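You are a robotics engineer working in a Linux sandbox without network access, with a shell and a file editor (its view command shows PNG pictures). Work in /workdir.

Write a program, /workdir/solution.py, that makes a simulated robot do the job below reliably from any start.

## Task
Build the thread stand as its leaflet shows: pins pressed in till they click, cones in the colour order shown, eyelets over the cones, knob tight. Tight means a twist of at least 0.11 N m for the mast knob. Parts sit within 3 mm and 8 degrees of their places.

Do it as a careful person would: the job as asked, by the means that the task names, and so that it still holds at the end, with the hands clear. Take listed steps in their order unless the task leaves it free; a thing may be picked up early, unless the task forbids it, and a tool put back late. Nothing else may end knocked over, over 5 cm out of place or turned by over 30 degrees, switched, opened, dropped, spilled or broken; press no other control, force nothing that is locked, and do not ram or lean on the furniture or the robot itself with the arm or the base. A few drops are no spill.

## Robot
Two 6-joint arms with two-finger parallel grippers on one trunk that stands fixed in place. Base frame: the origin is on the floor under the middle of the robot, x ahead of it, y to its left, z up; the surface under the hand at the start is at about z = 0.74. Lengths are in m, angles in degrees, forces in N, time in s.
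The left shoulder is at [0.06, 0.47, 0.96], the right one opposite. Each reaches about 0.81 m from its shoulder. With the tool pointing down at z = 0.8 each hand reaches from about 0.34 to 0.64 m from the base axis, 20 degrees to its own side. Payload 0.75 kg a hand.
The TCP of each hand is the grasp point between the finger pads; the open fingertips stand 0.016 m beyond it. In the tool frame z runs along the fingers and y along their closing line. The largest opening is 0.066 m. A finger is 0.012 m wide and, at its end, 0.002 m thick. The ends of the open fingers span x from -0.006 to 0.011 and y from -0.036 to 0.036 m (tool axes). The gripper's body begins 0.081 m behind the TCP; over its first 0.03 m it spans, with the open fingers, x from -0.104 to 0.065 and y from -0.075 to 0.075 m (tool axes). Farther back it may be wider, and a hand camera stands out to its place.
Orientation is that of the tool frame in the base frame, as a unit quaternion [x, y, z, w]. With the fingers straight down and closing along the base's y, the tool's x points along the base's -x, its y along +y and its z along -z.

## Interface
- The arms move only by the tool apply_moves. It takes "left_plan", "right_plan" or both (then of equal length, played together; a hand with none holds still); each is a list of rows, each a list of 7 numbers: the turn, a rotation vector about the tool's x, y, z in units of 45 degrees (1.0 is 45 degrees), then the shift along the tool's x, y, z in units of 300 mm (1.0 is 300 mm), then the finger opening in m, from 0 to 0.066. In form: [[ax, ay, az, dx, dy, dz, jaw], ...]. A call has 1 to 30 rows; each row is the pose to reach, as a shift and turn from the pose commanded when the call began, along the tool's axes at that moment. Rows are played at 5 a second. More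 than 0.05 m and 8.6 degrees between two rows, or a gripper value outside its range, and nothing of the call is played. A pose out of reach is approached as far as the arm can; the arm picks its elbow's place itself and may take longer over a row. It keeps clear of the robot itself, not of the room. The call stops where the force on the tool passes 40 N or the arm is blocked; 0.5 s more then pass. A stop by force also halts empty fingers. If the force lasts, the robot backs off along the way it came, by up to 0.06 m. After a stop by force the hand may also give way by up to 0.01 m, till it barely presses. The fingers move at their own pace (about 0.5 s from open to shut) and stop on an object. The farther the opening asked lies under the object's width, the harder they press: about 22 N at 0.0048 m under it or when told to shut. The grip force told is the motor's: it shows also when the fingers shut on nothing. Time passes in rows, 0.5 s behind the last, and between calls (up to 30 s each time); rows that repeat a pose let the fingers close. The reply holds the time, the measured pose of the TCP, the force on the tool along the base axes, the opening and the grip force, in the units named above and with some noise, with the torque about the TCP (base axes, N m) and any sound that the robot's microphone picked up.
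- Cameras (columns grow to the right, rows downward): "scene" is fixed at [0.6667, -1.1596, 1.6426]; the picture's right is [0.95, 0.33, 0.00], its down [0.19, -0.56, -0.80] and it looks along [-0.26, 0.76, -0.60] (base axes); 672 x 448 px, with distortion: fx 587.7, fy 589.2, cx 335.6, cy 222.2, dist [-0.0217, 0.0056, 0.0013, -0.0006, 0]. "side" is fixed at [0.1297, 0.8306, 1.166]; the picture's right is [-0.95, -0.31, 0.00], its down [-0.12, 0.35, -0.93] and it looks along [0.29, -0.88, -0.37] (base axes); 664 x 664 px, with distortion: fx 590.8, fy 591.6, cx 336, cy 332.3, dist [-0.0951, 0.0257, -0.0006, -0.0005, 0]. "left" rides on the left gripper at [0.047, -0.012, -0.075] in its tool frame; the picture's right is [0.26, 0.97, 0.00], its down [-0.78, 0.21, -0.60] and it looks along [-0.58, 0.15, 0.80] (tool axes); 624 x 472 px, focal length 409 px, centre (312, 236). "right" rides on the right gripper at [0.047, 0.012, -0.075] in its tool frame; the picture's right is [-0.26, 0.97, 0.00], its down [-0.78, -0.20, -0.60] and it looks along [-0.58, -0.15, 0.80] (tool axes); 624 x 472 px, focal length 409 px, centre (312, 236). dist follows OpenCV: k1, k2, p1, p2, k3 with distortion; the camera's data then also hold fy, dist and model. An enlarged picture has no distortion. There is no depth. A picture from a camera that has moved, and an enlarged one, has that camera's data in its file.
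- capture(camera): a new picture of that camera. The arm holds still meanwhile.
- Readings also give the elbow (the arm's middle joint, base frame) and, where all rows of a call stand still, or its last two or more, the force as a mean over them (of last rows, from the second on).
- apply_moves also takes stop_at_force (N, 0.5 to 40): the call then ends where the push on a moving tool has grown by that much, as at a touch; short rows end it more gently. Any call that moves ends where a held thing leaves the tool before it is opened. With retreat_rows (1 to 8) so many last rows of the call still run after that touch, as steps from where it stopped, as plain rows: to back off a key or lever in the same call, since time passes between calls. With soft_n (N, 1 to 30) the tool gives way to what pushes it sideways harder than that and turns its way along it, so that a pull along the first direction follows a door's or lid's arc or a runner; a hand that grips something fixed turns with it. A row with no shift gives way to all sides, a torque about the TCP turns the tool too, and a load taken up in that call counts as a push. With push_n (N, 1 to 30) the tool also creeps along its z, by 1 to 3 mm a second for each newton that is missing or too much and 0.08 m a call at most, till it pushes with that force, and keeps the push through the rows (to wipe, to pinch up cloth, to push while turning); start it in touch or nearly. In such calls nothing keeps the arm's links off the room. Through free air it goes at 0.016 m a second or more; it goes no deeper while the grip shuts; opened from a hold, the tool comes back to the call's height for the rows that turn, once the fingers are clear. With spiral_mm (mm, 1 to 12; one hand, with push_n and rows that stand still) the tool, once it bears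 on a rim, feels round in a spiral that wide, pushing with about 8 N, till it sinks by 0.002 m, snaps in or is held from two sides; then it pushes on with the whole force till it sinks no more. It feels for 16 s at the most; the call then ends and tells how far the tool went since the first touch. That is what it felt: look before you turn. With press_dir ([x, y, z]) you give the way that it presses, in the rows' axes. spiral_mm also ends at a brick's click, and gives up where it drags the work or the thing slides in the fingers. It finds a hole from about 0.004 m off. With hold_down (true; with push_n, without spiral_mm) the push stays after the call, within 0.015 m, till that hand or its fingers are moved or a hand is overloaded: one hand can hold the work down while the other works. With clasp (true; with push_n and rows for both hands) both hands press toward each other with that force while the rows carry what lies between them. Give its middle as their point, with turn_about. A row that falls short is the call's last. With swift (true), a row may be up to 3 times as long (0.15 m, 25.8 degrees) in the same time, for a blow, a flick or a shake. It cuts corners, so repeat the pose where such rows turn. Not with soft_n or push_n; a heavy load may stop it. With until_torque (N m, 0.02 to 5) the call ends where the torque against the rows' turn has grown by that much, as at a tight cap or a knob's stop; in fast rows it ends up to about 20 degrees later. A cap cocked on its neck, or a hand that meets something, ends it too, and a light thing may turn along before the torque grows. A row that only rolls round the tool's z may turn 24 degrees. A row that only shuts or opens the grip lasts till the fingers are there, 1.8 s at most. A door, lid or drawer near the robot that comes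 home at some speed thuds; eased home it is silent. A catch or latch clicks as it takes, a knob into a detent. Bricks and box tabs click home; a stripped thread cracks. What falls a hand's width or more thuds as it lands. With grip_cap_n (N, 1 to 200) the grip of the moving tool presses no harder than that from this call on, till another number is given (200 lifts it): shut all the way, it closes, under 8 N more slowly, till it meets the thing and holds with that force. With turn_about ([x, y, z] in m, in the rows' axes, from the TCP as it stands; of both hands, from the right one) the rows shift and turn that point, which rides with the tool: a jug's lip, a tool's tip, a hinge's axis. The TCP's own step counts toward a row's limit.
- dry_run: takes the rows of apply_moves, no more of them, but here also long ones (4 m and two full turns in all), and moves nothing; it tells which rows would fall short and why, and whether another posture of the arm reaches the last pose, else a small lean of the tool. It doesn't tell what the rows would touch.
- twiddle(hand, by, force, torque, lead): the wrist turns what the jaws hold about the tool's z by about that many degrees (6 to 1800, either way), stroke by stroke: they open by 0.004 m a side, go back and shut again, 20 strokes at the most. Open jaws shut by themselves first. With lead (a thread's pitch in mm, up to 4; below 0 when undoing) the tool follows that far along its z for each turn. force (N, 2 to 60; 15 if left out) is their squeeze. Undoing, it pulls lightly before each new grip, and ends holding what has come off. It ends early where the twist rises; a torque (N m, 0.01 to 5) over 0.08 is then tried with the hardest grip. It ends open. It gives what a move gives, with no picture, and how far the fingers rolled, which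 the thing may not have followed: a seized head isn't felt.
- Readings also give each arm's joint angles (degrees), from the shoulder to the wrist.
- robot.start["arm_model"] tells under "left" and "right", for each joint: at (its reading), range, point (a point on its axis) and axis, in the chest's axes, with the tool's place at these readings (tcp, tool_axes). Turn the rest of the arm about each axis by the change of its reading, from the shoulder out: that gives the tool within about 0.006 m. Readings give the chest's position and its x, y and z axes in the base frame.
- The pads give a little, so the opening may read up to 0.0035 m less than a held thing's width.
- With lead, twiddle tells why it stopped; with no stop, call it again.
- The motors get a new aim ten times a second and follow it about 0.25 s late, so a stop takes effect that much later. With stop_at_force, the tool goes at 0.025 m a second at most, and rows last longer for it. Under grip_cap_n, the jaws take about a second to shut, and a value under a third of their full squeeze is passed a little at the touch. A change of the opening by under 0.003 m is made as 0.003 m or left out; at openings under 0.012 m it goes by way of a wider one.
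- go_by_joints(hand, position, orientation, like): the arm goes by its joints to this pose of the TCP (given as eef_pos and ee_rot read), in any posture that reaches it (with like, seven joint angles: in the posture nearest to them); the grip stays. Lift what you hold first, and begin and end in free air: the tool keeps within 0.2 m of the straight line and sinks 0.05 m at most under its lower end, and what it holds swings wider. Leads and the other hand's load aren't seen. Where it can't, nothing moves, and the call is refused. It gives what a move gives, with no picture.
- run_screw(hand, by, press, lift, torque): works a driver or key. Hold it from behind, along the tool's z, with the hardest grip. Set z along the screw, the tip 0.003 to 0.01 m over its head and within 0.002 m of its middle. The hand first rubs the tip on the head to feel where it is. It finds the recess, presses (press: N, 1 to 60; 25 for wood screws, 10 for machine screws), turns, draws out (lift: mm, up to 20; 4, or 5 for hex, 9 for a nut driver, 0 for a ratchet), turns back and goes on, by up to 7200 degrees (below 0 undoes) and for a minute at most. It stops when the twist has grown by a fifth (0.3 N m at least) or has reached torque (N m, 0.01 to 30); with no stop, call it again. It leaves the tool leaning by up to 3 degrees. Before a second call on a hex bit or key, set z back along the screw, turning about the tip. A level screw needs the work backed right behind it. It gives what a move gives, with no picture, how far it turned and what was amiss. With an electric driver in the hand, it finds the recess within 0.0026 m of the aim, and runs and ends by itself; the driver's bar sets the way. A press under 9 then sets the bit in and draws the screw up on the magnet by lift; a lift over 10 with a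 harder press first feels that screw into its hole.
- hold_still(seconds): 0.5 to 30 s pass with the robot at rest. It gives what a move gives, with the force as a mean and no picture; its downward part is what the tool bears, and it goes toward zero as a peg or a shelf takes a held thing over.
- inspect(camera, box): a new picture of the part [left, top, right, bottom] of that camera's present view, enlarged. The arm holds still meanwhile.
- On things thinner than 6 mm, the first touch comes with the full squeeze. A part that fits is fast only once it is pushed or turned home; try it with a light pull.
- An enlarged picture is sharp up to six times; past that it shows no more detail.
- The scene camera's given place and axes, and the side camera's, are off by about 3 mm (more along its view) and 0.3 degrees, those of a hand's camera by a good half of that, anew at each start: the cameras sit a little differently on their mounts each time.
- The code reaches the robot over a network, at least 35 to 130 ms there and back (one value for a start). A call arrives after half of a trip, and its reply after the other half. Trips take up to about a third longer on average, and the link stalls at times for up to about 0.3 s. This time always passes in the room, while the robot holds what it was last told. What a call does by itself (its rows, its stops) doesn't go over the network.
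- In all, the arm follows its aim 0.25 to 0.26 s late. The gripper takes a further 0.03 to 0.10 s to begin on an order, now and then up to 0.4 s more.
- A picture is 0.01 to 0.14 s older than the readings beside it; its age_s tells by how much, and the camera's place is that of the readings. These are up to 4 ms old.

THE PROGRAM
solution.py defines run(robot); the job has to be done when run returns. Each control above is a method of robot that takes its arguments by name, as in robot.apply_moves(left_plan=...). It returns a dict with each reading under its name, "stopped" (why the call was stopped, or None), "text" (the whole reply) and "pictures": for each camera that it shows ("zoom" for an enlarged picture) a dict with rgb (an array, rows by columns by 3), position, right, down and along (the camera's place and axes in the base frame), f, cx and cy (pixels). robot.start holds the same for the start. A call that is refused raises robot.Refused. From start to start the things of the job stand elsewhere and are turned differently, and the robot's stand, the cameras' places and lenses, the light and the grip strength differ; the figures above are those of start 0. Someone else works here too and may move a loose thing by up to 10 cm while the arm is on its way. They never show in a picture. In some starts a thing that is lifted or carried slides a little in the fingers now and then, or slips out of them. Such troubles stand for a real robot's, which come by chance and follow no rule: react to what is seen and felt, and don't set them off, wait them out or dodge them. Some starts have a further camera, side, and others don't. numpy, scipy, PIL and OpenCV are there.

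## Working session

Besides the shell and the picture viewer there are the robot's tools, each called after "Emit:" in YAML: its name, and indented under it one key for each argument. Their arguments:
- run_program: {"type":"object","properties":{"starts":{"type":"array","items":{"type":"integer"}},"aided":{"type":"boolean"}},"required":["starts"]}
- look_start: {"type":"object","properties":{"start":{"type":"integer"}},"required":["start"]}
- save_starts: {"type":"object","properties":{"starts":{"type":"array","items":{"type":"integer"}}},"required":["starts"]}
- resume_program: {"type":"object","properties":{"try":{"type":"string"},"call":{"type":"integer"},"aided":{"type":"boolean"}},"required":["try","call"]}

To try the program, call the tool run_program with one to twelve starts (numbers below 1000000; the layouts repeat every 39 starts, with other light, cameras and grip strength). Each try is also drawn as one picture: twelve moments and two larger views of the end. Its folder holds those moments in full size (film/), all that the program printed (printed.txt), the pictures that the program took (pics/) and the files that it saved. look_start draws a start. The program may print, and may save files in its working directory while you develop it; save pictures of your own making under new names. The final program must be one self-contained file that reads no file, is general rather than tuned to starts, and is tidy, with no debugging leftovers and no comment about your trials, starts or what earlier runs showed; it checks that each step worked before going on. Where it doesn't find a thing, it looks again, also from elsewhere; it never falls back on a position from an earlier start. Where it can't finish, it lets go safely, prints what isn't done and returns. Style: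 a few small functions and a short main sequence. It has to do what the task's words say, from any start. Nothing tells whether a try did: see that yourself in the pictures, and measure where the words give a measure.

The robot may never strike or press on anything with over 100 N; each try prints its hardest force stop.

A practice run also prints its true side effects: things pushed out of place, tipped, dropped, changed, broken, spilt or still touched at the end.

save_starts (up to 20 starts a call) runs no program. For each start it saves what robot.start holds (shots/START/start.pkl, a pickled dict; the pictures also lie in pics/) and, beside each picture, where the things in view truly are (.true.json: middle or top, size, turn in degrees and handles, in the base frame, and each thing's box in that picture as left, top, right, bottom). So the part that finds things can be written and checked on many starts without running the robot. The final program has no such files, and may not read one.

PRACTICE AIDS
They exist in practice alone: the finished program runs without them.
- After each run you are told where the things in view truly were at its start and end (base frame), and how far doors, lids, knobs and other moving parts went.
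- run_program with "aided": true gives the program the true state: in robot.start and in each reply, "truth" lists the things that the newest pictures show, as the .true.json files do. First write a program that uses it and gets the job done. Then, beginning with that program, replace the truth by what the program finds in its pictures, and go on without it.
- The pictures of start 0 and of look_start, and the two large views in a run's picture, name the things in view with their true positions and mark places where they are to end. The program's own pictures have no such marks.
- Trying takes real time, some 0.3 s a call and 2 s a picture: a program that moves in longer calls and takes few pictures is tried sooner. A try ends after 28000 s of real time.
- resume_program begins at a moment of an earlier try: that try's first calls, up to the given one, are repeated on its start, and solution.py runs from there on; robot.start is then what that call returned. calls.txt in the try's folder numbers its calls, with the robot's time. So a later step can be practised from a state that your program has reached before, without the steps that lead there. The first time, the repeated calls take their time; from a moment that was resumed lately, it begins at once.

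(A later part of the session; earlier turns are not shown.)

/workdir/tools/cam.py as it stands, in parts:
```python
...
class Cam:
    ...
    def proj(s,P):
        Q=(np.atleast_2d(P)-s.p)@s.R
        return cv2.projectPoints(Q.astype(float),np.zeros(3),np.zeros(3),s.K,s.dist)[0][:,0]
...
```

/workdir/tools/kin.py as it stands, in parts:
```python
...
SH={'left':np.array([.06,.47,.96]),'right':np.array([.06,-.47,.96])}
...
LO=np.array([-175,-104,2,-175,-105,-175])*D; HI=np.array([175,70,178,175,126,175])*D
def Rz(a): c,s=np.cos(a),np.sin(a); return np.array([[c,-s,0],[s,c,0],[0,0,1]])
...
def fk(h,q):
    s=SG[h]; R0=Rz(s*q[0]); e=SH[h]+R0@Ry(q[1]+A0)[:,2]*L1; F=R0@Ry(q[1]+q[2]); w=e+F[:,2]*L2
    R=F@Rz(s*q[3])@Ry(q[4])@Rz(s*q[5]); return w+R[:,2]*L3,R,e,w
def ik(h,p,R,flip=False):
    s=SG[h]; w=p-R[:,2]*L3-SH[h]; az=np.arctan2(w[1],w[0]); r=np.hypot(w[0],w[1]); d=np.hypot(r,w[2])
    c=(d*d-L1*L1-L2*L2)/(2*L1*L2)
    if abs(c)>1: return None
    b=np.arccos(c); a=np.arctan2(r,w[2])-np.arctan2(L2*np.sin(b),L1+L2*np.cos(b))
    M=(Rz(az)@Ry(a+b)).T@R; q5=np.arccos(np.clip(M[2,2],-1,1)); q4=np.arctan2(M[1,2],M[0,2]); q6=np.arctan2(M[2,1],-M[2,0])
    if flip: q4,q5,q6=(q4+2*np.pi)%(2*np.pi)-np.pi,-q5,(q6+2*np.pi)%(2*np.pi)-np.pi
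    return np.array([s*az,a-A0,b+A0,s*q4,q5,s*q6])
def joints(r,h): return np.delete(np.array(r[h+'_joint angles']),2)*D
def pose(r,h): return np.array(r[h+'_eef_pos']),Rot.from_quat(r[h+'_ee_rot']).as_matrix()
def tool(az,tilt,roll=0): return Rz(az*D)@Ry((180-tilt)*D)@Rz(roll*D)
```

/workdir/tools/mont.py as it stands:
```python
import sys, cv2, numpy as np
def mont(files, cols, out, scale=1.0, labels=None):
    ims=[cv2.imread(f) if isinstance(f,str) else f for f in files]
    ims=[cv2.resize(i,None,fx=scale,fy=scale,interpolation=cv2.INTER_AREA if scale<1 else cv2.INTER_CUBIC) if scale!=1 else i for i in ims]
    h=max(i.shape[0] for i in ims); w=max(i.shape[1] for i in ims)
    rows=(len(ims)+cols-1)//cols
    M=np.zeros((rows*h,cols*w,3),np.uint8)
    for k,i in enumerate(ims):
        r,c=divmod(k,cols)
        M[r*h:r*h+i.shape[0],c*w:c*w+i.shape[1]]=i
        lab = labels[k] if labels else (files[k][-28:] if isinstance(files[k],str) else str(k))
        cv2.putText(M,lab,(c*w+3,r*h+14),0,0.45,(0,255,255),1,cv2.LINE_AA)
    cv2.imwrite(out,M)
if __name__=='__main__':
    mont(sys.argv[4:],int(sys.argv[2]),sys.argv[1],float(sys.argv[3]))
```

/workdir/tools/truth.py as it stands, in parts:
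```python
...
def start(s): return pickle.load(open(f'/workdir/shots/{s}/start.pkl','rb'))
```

```bash
cd /workdir; cat > tools/dev.py <<'E'
import sys, time, pickle, numpy as np, cv2
from kin import *
np.set_printoptions(precision=4,suppress=True,linewidth=160)
def rv(R): return Rot.from_matrix(R).as_rotvec()
def ex(v): return Rot.from_rotvec(v).as_matrix()
class Dev:
    def __init__(s,robot):
        s.r=robot; s.last=robot.start; s.cmd={h:pose(robot.start,h) for h in SH}; s.jaw={h:.066 for h in SH}; s.log=[]; s.n=0
    def take(s,r):
        if 'time_s' in r: s.last=r
        return r
    def goj(s,h,p,R,like=None):
        kw={} if like is None else dict(like=[float(x) for x in np.insert(like/D,2,0)])
        r=s.take(s.r.go_by_joints(hand=h,position=[float(x) for x in p],orientation=[float(x) for x in Rot.from_matrix(R).as_quat()],**kw)); s.cmd[h]=(np.array(p,float),R); return r
    def play(s,h,poses,jaw=None,**kw):
        if jaw is not None: s.jaw[h]=jaw
        for i in range(0,len(poses),30):
            p0,R0=s.cmd[h]; ch=poses[i:i+30]
            rows=[[float(x) for x in (*rv(R0.T@R)/(45*D),*(R0.T@(p-p0))/.3,s.jaw[h])] for p,R in ch]
            r=s.take(s.r.apply_moves(**{h+'_plan':rows},**kw)); s.cmd[h]=ch[-1]
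            if r['stopped']: print('STOP',r['stopped']); break
        return r
    def line(s,h,p,R=None,step=.035,hold=0,**kw):
        p0,R0=s.cmd[h]; R=R0 if R is None else R; p=np.array(p,float); w=rv(R0.T@R)
        n=int(max(1,np.ceil(np.linalg.norm(p-p0)/step),np.ceil(np.linalg.norm(w)/D/8)))
        return s.play(h,[(p0+(p-p0)*k/n,R0@ex(w*k/n)) for k in range(1,n+1)]+[(p,R)]*hold,**kw)
    def joint(s,h,p,R,hold=0,**kw):
        q0=ik(h,*s.cmd[h]); q1=ik(h,np.array(p,float),R)
        assert q1 is not None and (q1>LO).all() and (q1<HI).all(), q1 if q1 is None else q1/D
        for n in range(1,100):
            P=[fk(h,q0+(q1-q0)*k/n)[:2] for k in range(n+1)]
            if all(np.linalg.norm(a[0]-b[0])<.045 and np.linalg.norm(rv(a[1].T@b[1]))<8.3*D for a,b in zip(P,P[1:])): break
        return s.play(h,P[1:]+P[-1:]*hold,**kw)
    def snap(s,cam,box=None,tag=''):
        r=s.r.capture(camera=cam) if box is None else s.r.inspect(camera=cam,box=[float(b) for b in box])
        pic=r['pictures'][cam if box is None else 'zoom']
        s.log.append(dict(tag=tag,cam=cam,box=box,pic=pic,read={k:v for k,v in s.last.items() if k not in('pictures','text')},cmd=dict(s.cmd),jaw=dict(s.jaw)))
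        return pic
    def zoom(s,cam,P,half,tag=''):
        from cam import Cam
        c=Cam(s.r.start['pictures'][cam]); u,v=c.proj(np.array(P))[0]; k=half*c.f/np.linalg.norm(c.p-P)
        H,W=s.r.start['pictures'][cam]['rgb'].shape[:2]
        return s.snap(cam,[max(0,u-k*W/H),max(0,v-k),min(W,u+k*W/H),min(H,v+k)],tag)
    def show(s,h,tag=''):
        p,R=pose(s.last,h); pc,Rc=s.cmd[h]
        print(tag,h,'t',s.last['time_s'],'p',p,'dp',((p-pc)*1000).round(1),'dR',(rv(R@Rc.T)/D).round(1),'F',s.last[h+'_contact_force'],'M',s.last[h+'_moment'],'gap',s.last[h+'_finger_gap'],s.last[h+'_finger_force'],s.last['stopped'] or '',s.last.get('sound',''))
    def save(s): pickle.dump(s.log,open('log.pkl','wb'))
E
cat > solution.py <<'E'
import sys
sys.path.insert(0,'/workdir/tools')
from dev import *
def run(robot):
    d=Dev(robot)
    try:
        d.goj('right',[.3,-.5,1.1],tool(0,0))
        h='left'
        d.goj(h,[.36,.1,1.0],tool(0,0))
        for k,(p,az,tilt,roll) in enumerate([([.42,.12,.92],0,0,0),([.45,.2,.9],-30,0,0),([.45,.12,.86],-30,10,0),([.40,.05,.88],-45,10,0),([.47,.2,.92],-35,0,-30),([.47,.25,.92],-35,0,-60),([.5,.15,.9],-35,15,-90),([.53,.15,.9],-35,20,-130),([.53,.12,.9],-37,25,-165),([.53,.08,.88],-37,35,-165),([.55,.1,.9],-37,50,-165),([.53,.12,.95],-37,35,-165),([.47,.2,.95],-37,15,-165),([.42,.12,.92],0,0,0),([.40,.0,.9],-50,10,60),([.45,.05,.9],-45,20,100),([.5,.05,.9],-42,30,140),([.52,.08,.9],-42,35,165),([.42,.12,.92],0,0,0)]):
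            try: d.joint(h,p,tool(az,tilt,roll),hold=2)
            except AssertionError as e: print(k,'skip',e); continue
            d.show(h,k); d.snap(h,tag=k)
            if k in(0,6,9): d.zoom('scene',np.array(p)+[0,0,.08],.17,k); d.zoom('side',np.array(p)+[0,0,.08],.17,k)
    finally: d.save()
E
```

```text
(no output)
```

Emit:
run_program:
  starts: [4]
  aided: true

```text
start 4: the program ran to its end; ended at 48 s after 46 calls; force stops 0; side effects: none; picture: runs/005_start4/film.png
truly, at the start (base frame, m): felt pad middle [0.394, -0.128, 0.744], turned -2.0 degrees; cone holder middle [0.357, -0.364, 0.759], turned 176.0 degrees; overlock cone middle [0.57, 0.494, 0.795], turned 160.0 degrees; felt pad middle [0.486, -0.156, 0.744], turned -103.0 degrees; cone holder middle [0.499, -0.321, 0.759], turned -17.0 degrees; overlock cone middle [0.479, 0.507, 0.795], turned 115.0 degrees; felt pad middle [0.341, 0.017, 0.744], turned 157.0 degrees; cone holder middle [0.448, -0.397, 0.759], turned -106.0 degrees; overlock cone middle [0.584, 0.396, 0.795], turned -32.0 degrees; felt pad middle [0.343, -0.264, 0.744], turned -21.0 degrees; cone holder middle [0.318, -0.132, 0.759], turned 64.0 degrees; overlock cone middle [0.488, 0.326, 0.795], turned 96.0 degrees; mast middle [0.584, -0.34, 0.856], turned -90.0 degrees; guide bar middle [0.357, 0.411, 0.746], turned -81.0 degrees; wound bobbin middle [0.371, 0.159, 0.745], turned 111.0 degrees; spool pin middle [0.585, -0.14, 0.795], turned -90.0 degrees
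truly, at the end (base frame, m): felt pad middle [0.394, -0.128, 0.744], turned -2.0 degrees; cone holder middle [0.357, -0.364, 0.759], turned 176.0 degrees; overlock cone middle [0.57, 0.494, 0.795], turned 160.0 degrees; felt pad middle [0.486, -0.156, 0.744], turned -103.0 degrees; cone holder middle [0.499, -0.321, 0.759], turned -17.0 degrees; overlock cone middle [0.479, 0.507, 0.795], turned 115.0 degrees; felt pad middle [0.341, 0.017, 0.744], turned 157.0 degrees; cone holder middle [0.448, -0.397, 0.759], turned -106.0 degrees; overlock cone middle [0.584, 0.396, 0.795], turned -32.0 degrees; felt pad middle [0.343, -0.264, 0.744], turned -21.0 degrees; cone holder middle [0.318, -0.132, 0.759], turned 64.0 degrees; overlock cone middle [0.488, 0.326, 0.795], turned 96.0 degrees; mast middle [0.584, -0.34, 0.856], turned -90.0 degrees; guide bar middle [0.357, 0.411, 0.746], turned -81.0 degrees; wound bobbin middle [0.371, 0.159, 0.745], turned 111.0 degrees; spool pin middle [0.585, -0.14, 0.795], turned -90.0 degrees
t t 6.8 p [0.4495 0.2009 0.8834] dp [ -0.5   0.9 -16.6] dR [1.2 1.8 0.1] F [6.3, -5.1, -1.1] M [0.07, 0.03, 0.07] gap 0.0659 0.0  
2 left t 8.5 p [0.4467 0.126  0.85  ] dp [ -3.3   6.  -10. ] dR [ 1.   1.5 -0.3] F [-5.2, 4.7, 0.3] M [0.04, 0.05, -0.07] gap 0.0659 0.0  
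3 left t 10.0 p [0.3933 0.0554 0.8699] dp [ -6.7   5.4 -10.1] dR [1.4 1.1 0.2] F [-4.7, 6.9, 0.2] M [-0.02, -0.03, 0.07] gap 0.0659 0.1  
4 left t 12.2 p [0.4666 0.1999 0.8996] dp [ -3.4  -0.1 -20.4] dR [ 1.5  2.  -0.4] F [2.9, -1.0, -0.9] M [0.0, -0.05, -0.07] gap 0.0659 0.0  
5 left t 14.1 p [0.4658 0.2478 0.9032] dp [ -4.2  -2.2 -16.8] dR [ 1.   1.8 -0.9] F [7.5, -4.5, -0.9] M [0.02, 0.08, -0.03] gap 0.0659 0.0  
6 left t 16.2 p [0.4929 0.1563 0.8899] dp [ -7.1   6.3 -10.1] dR [ 0.9  1.4 -0.1] F [-5.6, 3.9, -0.5] M [0.02, 0.08, -0.03] gap 0.0659 0.1  
7 left t 18.6 p [0.5236 0.152  0.8882] dp [ -6.4   2.  -11.8] dR [ 1.3  1.4 -0.7] F [-7.4, 4.5, 0.8] M [-0.01, 0.03, -0.11] gap 0.0659 0.0  
8 left t 20.8 p [0.5266 0.1256 0.8893] dp [ -3.4   5.6 -10.7] dR [ 1.2  1.4 -0.1] F [-5.3, 4.6, 0.0] M [-0.06, 0.04, -0.06] gap 0.0659 0.0  
9 left t 22.3 p [0.5304 0.0802 0.8757] dp [ 0.4  0.2 -4.3] dR [ 0.5  0.7 -0.2] F [1.3, -1.1, 2.5] M [0.03, 0.06, 0.0] gap 0.0659 0.0  
10 left t 24.1 p [0.5484 0.1013 0.8785] dp [ -1.6   1.3 -21.5] dR [ 1.4  1.9 -0.1] F [5.3, -4.7, -2.0] M [0.05, 0.05, 0.05] gap 0.0659 0.1  
11 left t 25.6 p [0.5248 0.1235 0.9229] dp [ -5.2   3.5 -27.1] dR [ 1.7  2.4 -0.2] F [-1.4, -0.3, -3.9] M [0.02, -0.06, 0.01] gap 0.0659 0.0  
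12 left t 27.4 p [0.4688 0.198  0.935 ] dp [ -1.2  -2.  -15. ] dR [1.2 1.4 0.1] F [6.5, -4.8, -1.4] M [-0.05, -0.03, 0.03] gap 0.0659 0.0  
13 left t 31.7 p [0.4187 0.1251 0.9092] dp [ -1.3   5.1 -10.8] dR [1.1 1.1 0.5] F [-5.7, 5.5, -0.6] M [0.0, -0.05, 0.09] gap 0.0659 0.0  
14 left t 35.7 p [0.3965 0.0061 0.8874] dp [ -3.5   6.1 -12.6] dR [1.3 1.1 0.4] F [-4.2, 5.0, -0.5] M [0.06, -0.01, 0.03] gap 0.0659 0.0  
15 left t 37.8 p [0.4471 0.0519 0.8773] dp [ -2.9   1.9 -22.7] dR [1.6 1.5 0.4] F [5.4, -7.1, -1.1] M [0.1, 0.04, 0.0] gap 0.0659 0.0  
16 left t 39.9 p [0.4963 0.0513 0.8906] dp [-3.7  1.3 -9.4] dR [0.7 1.1 0. ] F [-2.1, 1.3, 0.7] M [0.05, 0.08, 0.08] gap 0.0659 0.1  
17 left t 41.9 p [0.5176 0.0803 0.8772] dp [ -2.4   0.3 -22.8] dR [ 1.3  1.7 -0. ] F [7.2, -5.9, -0.8] M [0.08, 0.07, 0.08] gap 0.0659 0.1  
18 left t 48.2 p [0.4165 0.1249 0.8983] dp [ -3.5   4.9 -21.7] dR [2.1 2.1 0. ] F [0.9, 0.0, -3.3] M [-0.04, -0.09, -0.06] gap 0.0659 0.1
```

```bash
cd /workdir; python3 tools/mont.py view/a.png 5 0.6 runs/005_start4/pics/*_left.png;  python3 tools/mont.py view/b.png 3 0.9 runs/005_start4/pics/*_zoom.png
```

```text
(no output)
```

View /workdir/view/a.png

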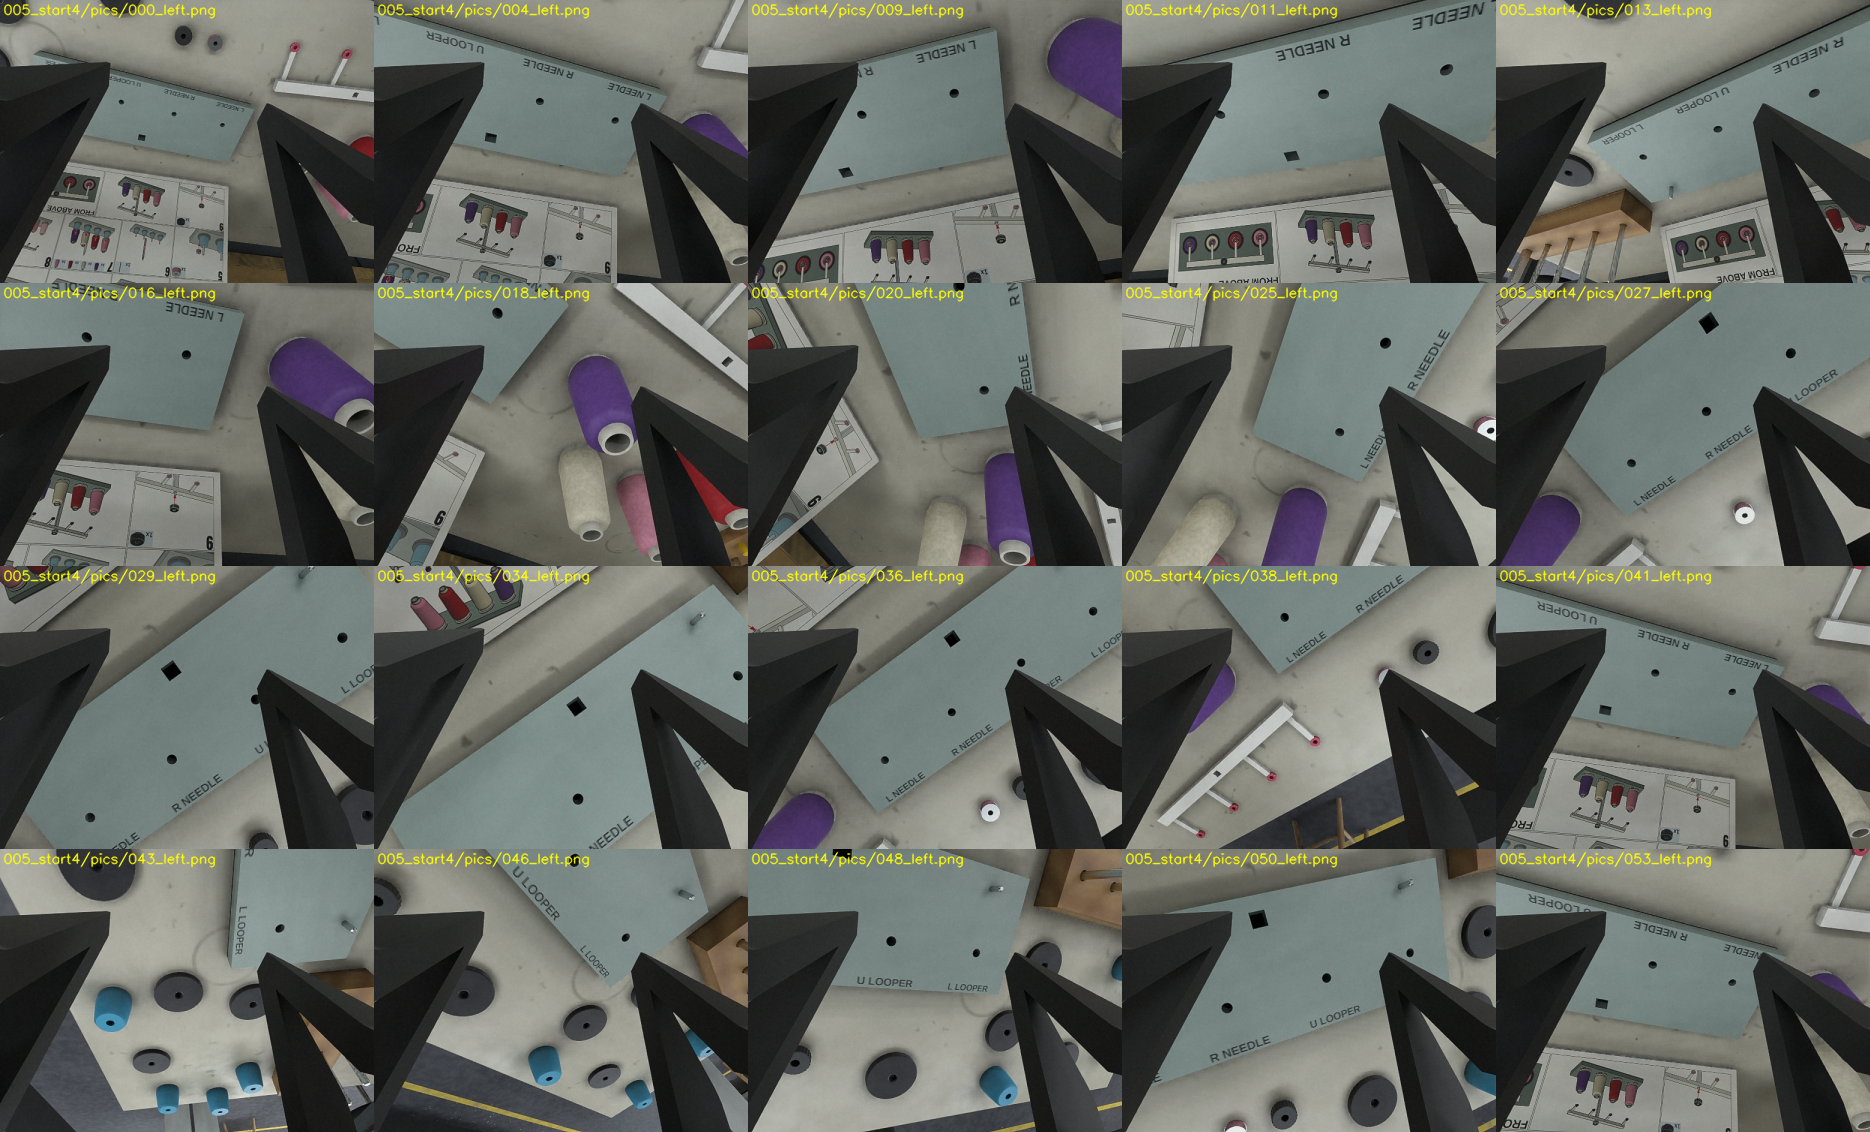

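View /workdir/view/b.png

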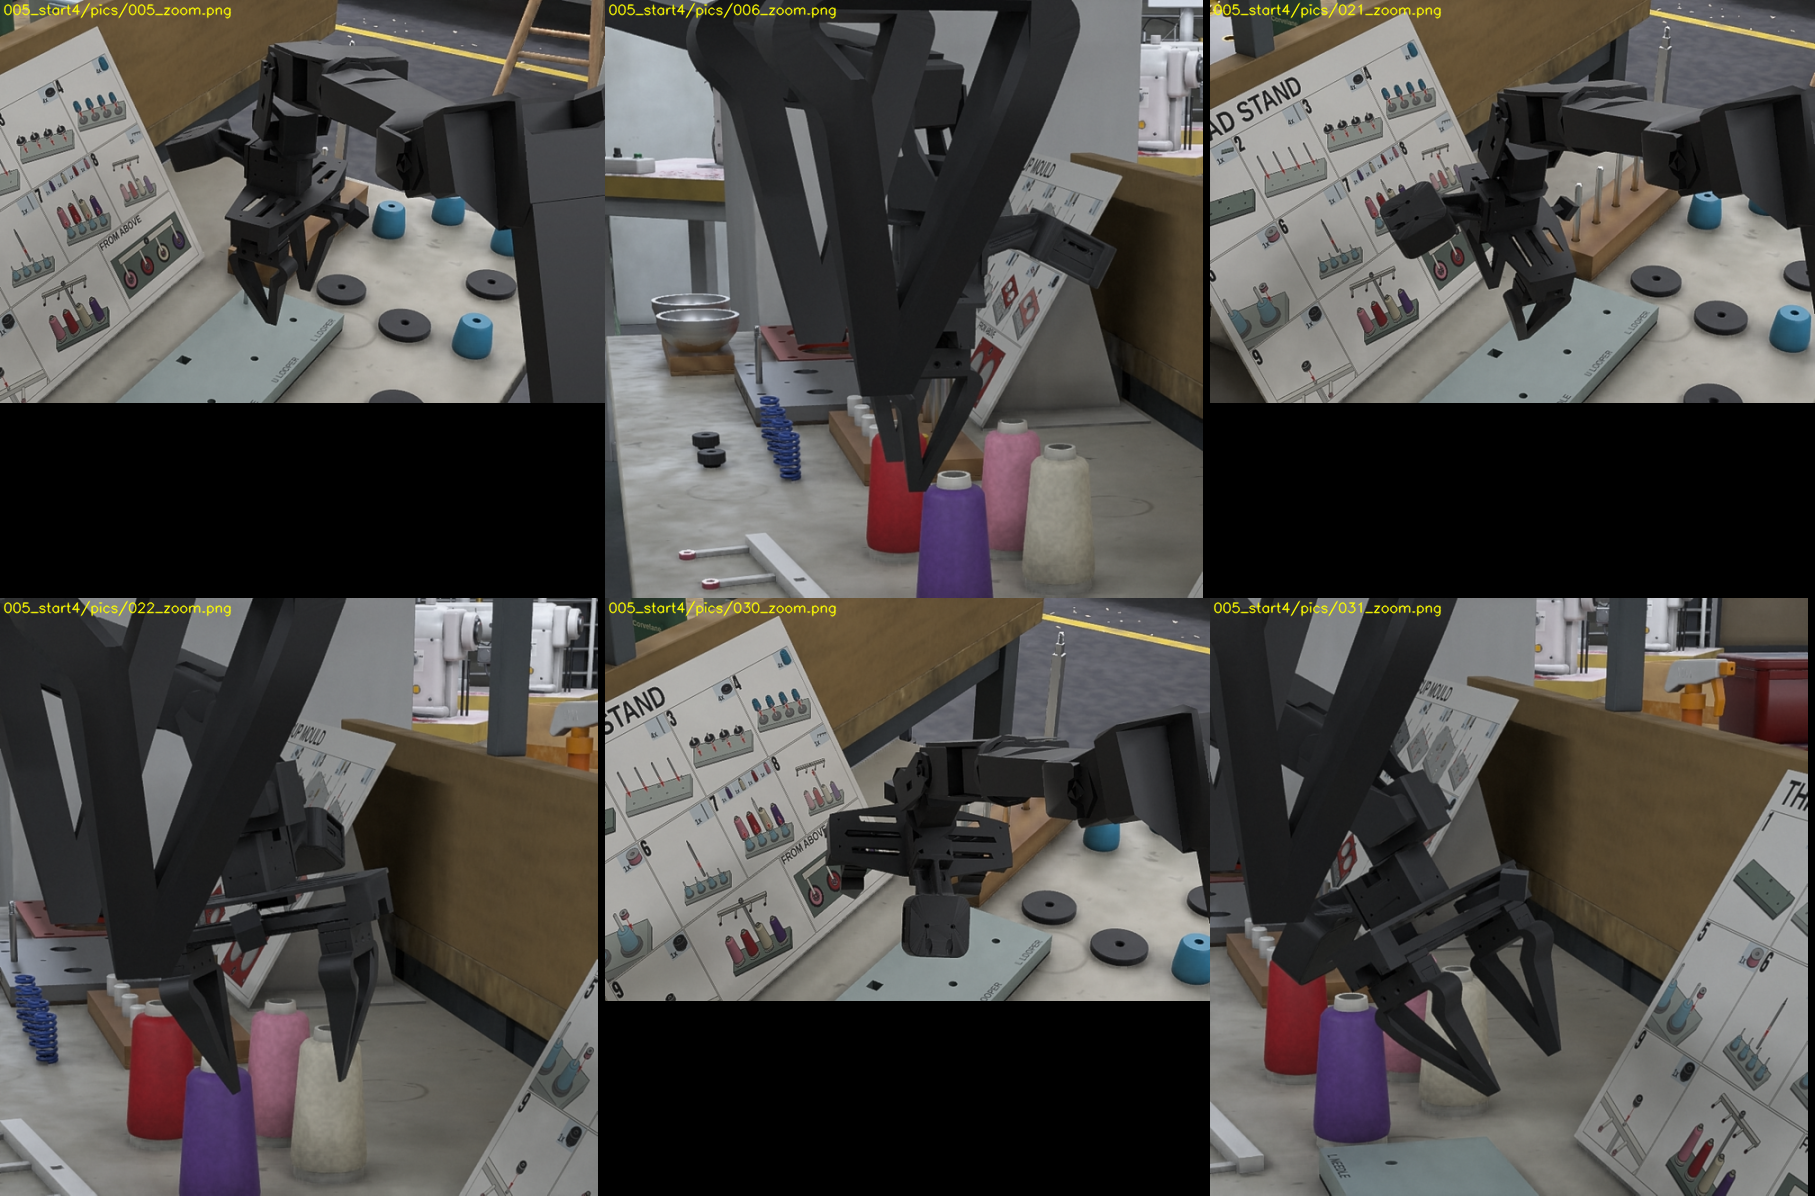

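```bash
cd /workdir; cat > tools/vis.py <<'E'
import numpy as np, cv2
from scipy.spatial.transform import Rotation as Rot
from kin import *
def rv(R): return Rot.from_matrix(R).as_rotvec()
def ex(v): return cv2.Rodrigues(np.array(v,float))[0]
class View:
    def __init__(s,pic):
        s.rgb=pic['rgb']; s.img=cv2.GaussianBlur(pic['rgb'].astype(np.float32),(0,0),.8)
        s.p=np.array(pic['position'],float); u,_,v=np.linalg.svd(np.array([pic['right'],pic['down'],pic['along']],float).T); s.R=u@v
        s.f=np.array([pic['f'],pic.get('fy',pic['f'])]); s.c=np.array([pic['cx'],pic['cy']])-.5; s.size=np.array(s.rgb.shape[1::-1])
    def px(s,Q): return Q[...,:2]/np.maximum(Q[...,2:],1e-3)*s.f+s.c
    def proj(s,P): return s.px((np.asarray(P)-s.p)@s.R)
    def ray(s,uv):
        n=(np.asarray(uv,float)-s.c)/s.f; return np.concatenate([n,np.ones(n.shape[:-1]+(1,))],-1)@s.R.T
    def onz(s,uv,z):
        r=s.ray(uv); return s.p+r*((z-s.p[2])/r[...,2])[...,None]
    def sample(s,uv,img=None):
        uv=np.asarray(uv,np.float32); return cv2.remap(s.img if img is None else img,uv[...,0],uv[...,1],cv2.INTER_LINEAR,borderMode=cv2.BORDER_REPLICATE)
def circle(c,r,n=24):
    a=np.arange(n)*2*np.pi/n; o=np.c_[np.cos(a),np.sin(a),0*a]; return np.array(c)+r*o,np.c_[-o[:,1],o[:,0],0*a],o
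def seg(a,b,n,out):
    a,b=np.array(a,float),np.array(b,float); t=(np.arange(n)+.5)/n; return a+t[:,None]*(b-a),np.tile((b-a)/np.linalg.norm(b-a),(n,1)),np.tile(np.array(out,float),(n,1))
def rect(x0,x1,y0,y1,z,nx,ny):
    return [seg((x0,y0,z),(x0,y1,z),ny,(-1,0,0)),seg((x1,y0,z),(x1,y1,z),ny,(1,0,0)),seg((x0,y0,z),(x1,y0,z),nx,(0,-1,0)),seg((x0,y1,z),(x1,y1,z),nx,(0,1,0))]
LUM=np.array([1,1,1])/3; WARM=np.array([1.,-.5,-.5])
G0=np.array([.086,.0043,.06,.0063,-.042,.078,.172,.018])
def plate(g,eye):
    pitch,r,xs,hs,x0,x1,hl,th=g; parts=[]
    for k in(-1.5,-.5,.5,1.5): parts.append((*circle((0,k*pitch,0),r,16),LUM))
    for e in rect(xs-hs,xs+hs,-hs,hs,0,5,5): parts.append((*e,LUM))
    for P,T,O in rect(x0,x1,-hl,hl,0,16,44):
        if (eye-P[0])@O[0]<0: parts.append((P,T,O,WARM))
        else: parts.append((P,T,O,None))
    return [np.vstack([p[i] for p in parts]) for i in range(3)]+[np.vstack([np.tile(p[3] if p[3] is not None else np.zeros(3),(len(p[0]),1)) for p in parts])]
def normals(v,P,T,O):
    uv=v.proj(P); t=v.proj(P+1e-4*T)-uv; n=np.c_[t[:,1],-t[:,0]]; n/=np.linalg.norm(n,axis=1)[:,None]+1e-12
    return uv,n*np.sign(((v.proj(P+1e-4*O)-uv)*n).sum(1))[:,None]
def profiles(v,uv,n,C,reach):
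    t=np.arange(-reach-1,reach+2); tan=np.c_[-n[:,1],n[:,0]]
    pr=sum(v.sample((uv+k*tan)[:,None]+t[None,:,None]*n[:,None]) for k in(-1,0,1))/3
    g=(pr[:,2:]-pr[:,:-2])/2
    return np.where(C.any(1)[:,None],(g*C[:,None]).sum(-1),np.abs(g.mean(-1)))
def peaks(S,reach):
    i=np.clip(np.argmax(S*np.exp(-.5*(np.arange(-reach,reach+1)/reach)**2),1),1,2*reach-1); k=np.arange(len(S))
    a,b,c=S[k,i-1],S[k,i],S[k,i+1]; den=np.minimum(a-2*b+c,-1e-6)
    return i-reach+np.clip(.5*(a-c)/den,-1,1),np.where((b>=a)&(b>=c),b,0)
def draw(v,uv,col=(0,255,255),im=None,k=1):
    im=cv2.resize(v.rgb[...,::-1].copy(),None,fx=k,fy=k) if im is None else im
    for p in uv:
        if np.abs(p).max()<5000: cv2.circle(im,(int((p[0]+.5)*k*16-8),int((p[1]+.5)*k*16-8)),16,col,-1,cv2.LINE_AA,4)
    return im
E
cat > tools/an1.py <<'E'
import sys,pickle; sys.path.insert(0,'/workdir/tools')
from vis import *; from mont import mont
np.set_printoptions(precision=3,suppress=True,linewidth=170)
def fitcam(v,O0,R0,g,reaches=(8,5,3,3,2),sig=(.01,.06),verbose=False):
    p0,Rc0=v.p.copy(),v.R.copy(); x=np.zeros(6); W=1/np.array([sig[0]]*3+[sig[1]]*3)
    dark=cv2.dilate(cv2.morphologyEx((v.img.max(2)<62).astype(np.uint8),cv2.MORPH_OPEN,np.ones((27,27),np.uint8)),np.ones((13,13),np.uint8))
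    def setx(x): v.p=p0+x[:3]; v.R=ex(x[3:])@Rc0
    def model():
        P,T,O,C=plate(g,(v.p-O0)@R0); return P@R0.T+O0,T@R0.T,O@R0.T,C
    if reaches[0]>4:
      for rep in range(1):
        best=None
        for roll in np.arange(-6,6.1,1.5)*D:
            setx(np.r_[0,0,0,Rc0[:,2]*roll]); P,T,O,C=model(); uv,n=normals(v,P,T,O)
            gx=cv2.Sobel(v.img,cv2.CV_32F,1,0)/8; gy=cv2.Sobel(v.img,cv2.CV_32F,0,1)/8
            gx=cv2.GaussianBlur(gx,(0,0),2); gy=cv2.GaussianBlur(gy,(0,0),2); gx[dark>0]=0; gy[dark>0]=0
            sh=np.stack(np.meshgrid(np.arange(-50,51,2),np.arange(-50,51,2)),-1).reshape(-1,2)
            q=(uv[:,None]+sh[None]).astype(np.float32)
            G=sum(cv2.remap(a,q[...,0],q[...,1],cv2.INTER_NEAREST)*n[:,i,None,None] for i,a in enumerate((gx,gy)))
            sc=np.clip((G*C[:,None]).sum(-1),-3,3).sum(0); i=sc.argmax()
            if best is None or sc[i]>best[0]: best=(sc[i],roll,sh[i])
        _,roll,s=best; x[3:]=Rc0@np.array([s[1]/v.f[1],-s[0]/v.f[0],roll]); setx(x)
    for reach in reaches:
        P,T,O,C=model(); uv,n=normals(v,P,T,O)
        d,st=peaks(profiles(v,uv,n,C,reach),reach)
        ins=(uv>4).all(1)&(uv<v.size-5).all(1)&(((P-v.p)@v.R)[:,2]>0); ins&=v.sample(uv[None],dark)[0]==0
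        w0=ins*np.clip((st-1)/3,0,1); tgt=uv+d[:,None]*n
        for it in range(4):
            def res(x): setx(x); return ((v.proj(P)-tgt)*n).sum(1)
            r=res(x); J=np.array([(res(x+1e-5*e)-r)/1e-5 for e in np.eye(6)]).T
            w=w0/(1+(r/(reach*.25))**2)**2/.5**2 if it else w0/.5**2/(1+(r/reach)**2)
            H=J.T@(J*w[:,None])+np.diag(W**2); x=x-np.linalg.solve(H,J.T@(w*r)+W**2*x); setx(x)
    r=res(x); return x,np.linalg.inv(H),tgt,n,w0*(abs(r)<1),r
if __name__=='__main__':
    log=pickle.load(open('runs/005_start4/log.pkl','rb')); O0=np.array([.497,.0835,.758]); R0=Rz(.004); ims=[]
    for e in log:
        if e['cam']!='left': continue
        v=View(e['pic']); x,cov,tgt,n,w,r=fitcam(v,O0,R0,G0,(14,10,8,6,4,3,3))
        print(e['tag'],x[:3]*1000,x[3:]/D,np.sqrt(np.diag(cov))*[1e3,1e3,1e3,57,57,57],int(w.sum()),np.sqrt((w*r*r).sum()/w.sum()).round(2))
        im=draw(v,v.proj(plate(G0,v.p)[0]@R0.T+O0),(0,0,255)); ims.append(draw(v,tgt[w>.3],(0,255,0),im))
    mont(ims,5,'view/a.png',.62)
E
python3 tools/an1.py
```

```text
0 [ 9.562 -1.462 -0.375] [1.24  1.228 1.912] [0.575 0.788 0.738 0.148 0.173 0.065] 111 0.3
1 [11.041  1.199  3.519] [0.726 2.381 1.732] [0.479 0.528 0.459 0.11  0.145 0.065] 91 0.31
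2 [ 7.213 -0.347 -2.224] [0.877 0.98  1.943] [0.213 0.428 0.289 0.094 0.093 0.068] 102 0.22
3 [ 8.347  2.641 -0.373] [0.575 1.358 1.593] [0.226 0.503 0.409 0.094 0.082 0.068] 105 0.29
4 [13.095 -8.045  3.224] [2.714 2.537 2.311] [0.774 1.518 0.449 0.338 0.203 0.112] 62 0.5
5 [21.29  -6.749 10.555] [2.183 4.876 2.607] [1.609 1.489 0.933 0.35  0.413 0.123] 35 0.13
6 [ 6.938 -3.77  -5.722] [1.828 0.529 2.34 ] [0.908 0.618 0.495 0.158 0.249 0.079] 56 0.37
7 [ 5.807 -2.309 -4.224] [1.613 0.551 1.757] [1.23  0.784 0.27  0.195 0.311 0.085] 59 0.54
8 [ 8.432  2.043 -4.637] [0.643 1.346 1.778] [1.114 0.557 0.313 0.133 0.283 0.048] 103 0.34
9 [ 9.74   2.777 -5.76 ] [0.46  1.711 1.737] [0.924 0.276 0.2   0.063 0.248 0.025] 116 0.33
10 [ 5.597  2.934 -5.813] [-0.063  0.906  1.381] [0.737 0.282 0.202 0.072 0.195 0.026] 94 0.35
11 [ 7.161  2.115 -5.234] [0.395 1.293 1.682] [1.514 0.396 0.23  0.081 0.331 0.026] 138 0.36
12 [ -3.09  -22.652  -5.097] [ 6.01  -1.19   1.112] [1.959 2.992 1.312 0.671 0.418 0.12 ] 53 0.28
13 [ 9.513 -1.55  -1.185] [1.266 1.055 1.911] [0.496 0.748 0.666 0.142 0.157 0.066] 111 0.25
14 [12.063 13.395 -3.936] [-1.469  2.231  1.016] [0.756 1.106 1.22  0.292 0.23  0.116] 44 0.32
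15 [ 8.093  6.627 -7.071] [-0.428  1.559  1.743] [0.579 0.409 0.56  0.144 0.172 0.055] 64 0.43
16 [ 3.247  4.199 -5.643] [0.317 0.33  1.643] [0.989 0.582 0.378 0.156 0.26  0.044] 67 0.38
17 [ 8.669  4.887 -5.617] [-0.072  1.705  1.536] [0.649 0.229 0.183 0.058 0.174 0.035] 104 0.37
18 [ 8.911 -1.503 -1.331] [1.271 0.973 1.924] [0.422 0.713 0.614 0.137 0.143 0.071] 107 0.25
```

View /workdir/view/a.png

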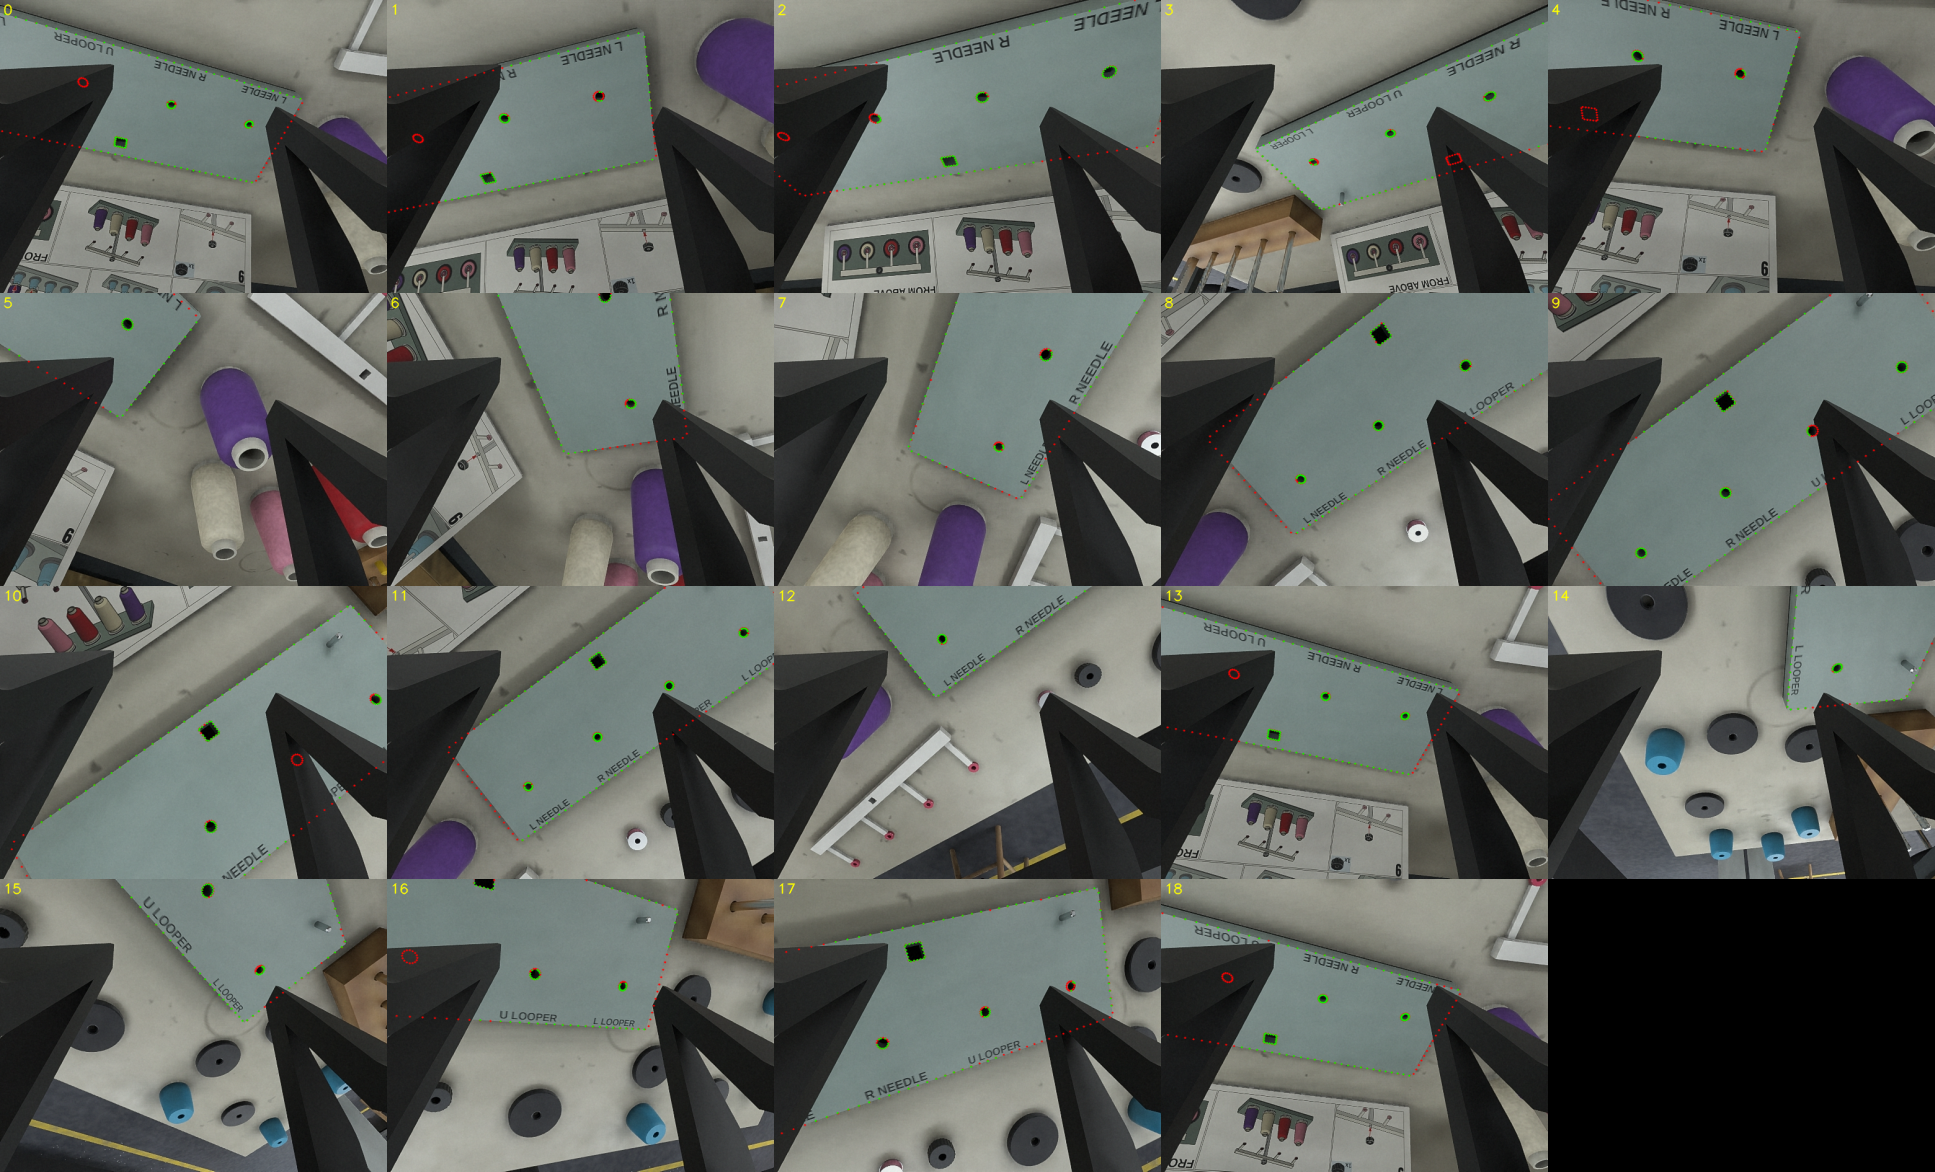

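```bash
cd /workdir; cat > tools/an2.py <<'E'
import sys,pickle; sys.path.insert(0,'/workdir/tools')
from an1 import *
from scipy.optimize import least_squares
log=[e for e in pickle.load(open('runs/005_start4/log.pkl','rb')) if e['cam']=='left']; O0=np.array([.497,.0835,.758]); R0=Rz(.004)
g=G0.copy()
for rep in range(3):
    V=[]
    for e in log:
        v=View(e['pic']); x,cov,tgt,n,w,r=fitcam(v,O0,R0,g,(14,10,8,6,4,3,3)); V.append((v,v.p.copy(),v.R.copy(),tgt,n,(abs(r)<3)*(w>0) if 0 else np.maximum(w,0),x,cov))
    def res(z):
        gg=g.copy(); gg[1:7]+=z[:6]*1e-3; out=[]; P=plate(gg,np.zeros(3))[0]@R0.T+O0
        for k,(v,p,R,tgt,n,w,x,cov) in enumerate(V):
            y=z[6+6*k:12+6*k]*1e-3; v.p=p+y[:3]; v.R=ex(y[3:])@R
            out.append((((v.proj(P)-tgt)*n).sum(1)*np.sqrt(w))[w>0]); out.append(y*10)
        return np.concatenate(out)
    s=least_squares(res,np.zeros(6+6*len(V)),loss='soft_l1',f_scale=.3); g[1:7]+=s.x[:6]*1e-3; print(g*1000,np.sqrt(np.mean(s.fun**2)))
out=[]
for e in log:
    v=View(e['pic']); x,cov,tgt,n,w,r=fitcam(v,O0,R0,g,(14,10,8,6,4,3,3)); out.append((e,x,cov,v.p,v.R))
    print(e['tag'],x[:3]*1000,x[3:]/D,int(w.sum()),np.sqrt((w*r*r).sum()/w.sum()).round(2),joints(e['read'],'left')/D)
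pickle.dump(out,open('view/cal.pkl','wb'))
E
python3 tools/an2.py
```

```text
[ 86.      4.078  60.032   6.148 -42.064  78.056 170.148  18.   ] 0.11181738426294031
[ 86.      4.075  60.034   6.138 -42.054  78.07  170.04   18.   ] 0.09404810992547687
[ 86.      4.074  60.033   6.136 -42.052  78.071 170.024  18.   ] 0.09420258077757072
0 [ 8.105 -0.844 -2.141] [1.121 0.791 1.87 ] 122 0.09 [44.  32.4 70.   0.1 78.3 44.2]
1 [ 6.796 -0.72  -1.38 ] [0.836 0.973 1.89 ] 104 0.1 [34.6 29.8 81.2  0.  71.1  4.7]
2 [ 7.101 -0.116 -2.173] [0.825 0.971 1.906] 110 0.12 [42.3 34.2 80.8 -2.2 57.  13. ]
3 [ 7.483  0.262 -1.975] [1.047 0.937 1.914] 116 0.12 [51.6 35.2 74.9 -1.3 61.7  7.4]
4 [ 7.137 -0.6   -1.69 ] [0.825 0.878 1.863] 77 0.09 [33.6 31.8 74.6 -0.1 76.1 28.2]
5 [ 7.494 -0.591 -2.599] [0.754 0.818 1.832] 35 0.07 [28.8 26.4 82.9 -0.1 72.7 53. ]
6 [ 8.743  0.182 -3.352] [0.689 1.183 1.854] 67 0.09 [36.  31.2 78.5 -0.2 57.  90.9]
7 [ 9.604  1.24  -4.088] [0.632 1.498 1.849] 83 0.08 [ 34.4  33.8  75.3   0.3  52.8 128.5]
8 [ 9.857  2.192 -4.895] [0.605 1.699 1.782] 122 0.09 [ 36.4  34.5  75.2   0.2  47.2 164.2]
9 [ 9.74   2.55  -5.622] [0.493 1.702 1.735] 127 0.09 [ 40.2  36.4  78.2  -3.2  31.2 170.2]
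10 [ 9.487  2.119 -6.281] [0.156 1.932 1.412] 107 0.09 [ 37.   33.2  90.3   0.7   8.9 164.3]
11 [ 9.446  2.    -5.362] [0.418 1.786 1.668] 156 0.1 [ 36.6  27.8  82.8   0.6  37.3 164. ]
12 [ 7.896  1.056 -4.345] [0.858 1.263 1.82 ] 53 0.09 [ 33.3  20.2  87.5   1.   59.1 161. ]
13 [ 8.654 -0.884 -2.155] [1.145 0.797 1.854] 120 0.09 [43.9 32.7 71.1  0.1 77.9 44.3]
14 [ 7.699  1.988 -1.666] [1.192 1.217 1.845] 47 0.09 [ 54.3  43.2  56.9  -0.9  71.6 -55.1]
15 [ 7.684  3.152 -4.244] [0.772 1.422 1.775] 74 0.12 [ 47.5  36.3  72.9  -1.2  53.1 -96.6]
16 [ 8.498  3.263 -5.439] [0.643 1.694 1.671] 85 0.1 [  44.1   36.5   73.    -1.3   41.8 -137.1]
17 [ 9.233  2.874 -5.757] [0.491 1.826 1.596] 133 0.1 [  40.    35.    79.9    2.2   32.3 -168.5]
18 [ 8.297 -0.882 -2.039] [1.156 0.781 1.866] 116 0.09 [44.1 33.9 71.2  0.  77.8 44. ]
```

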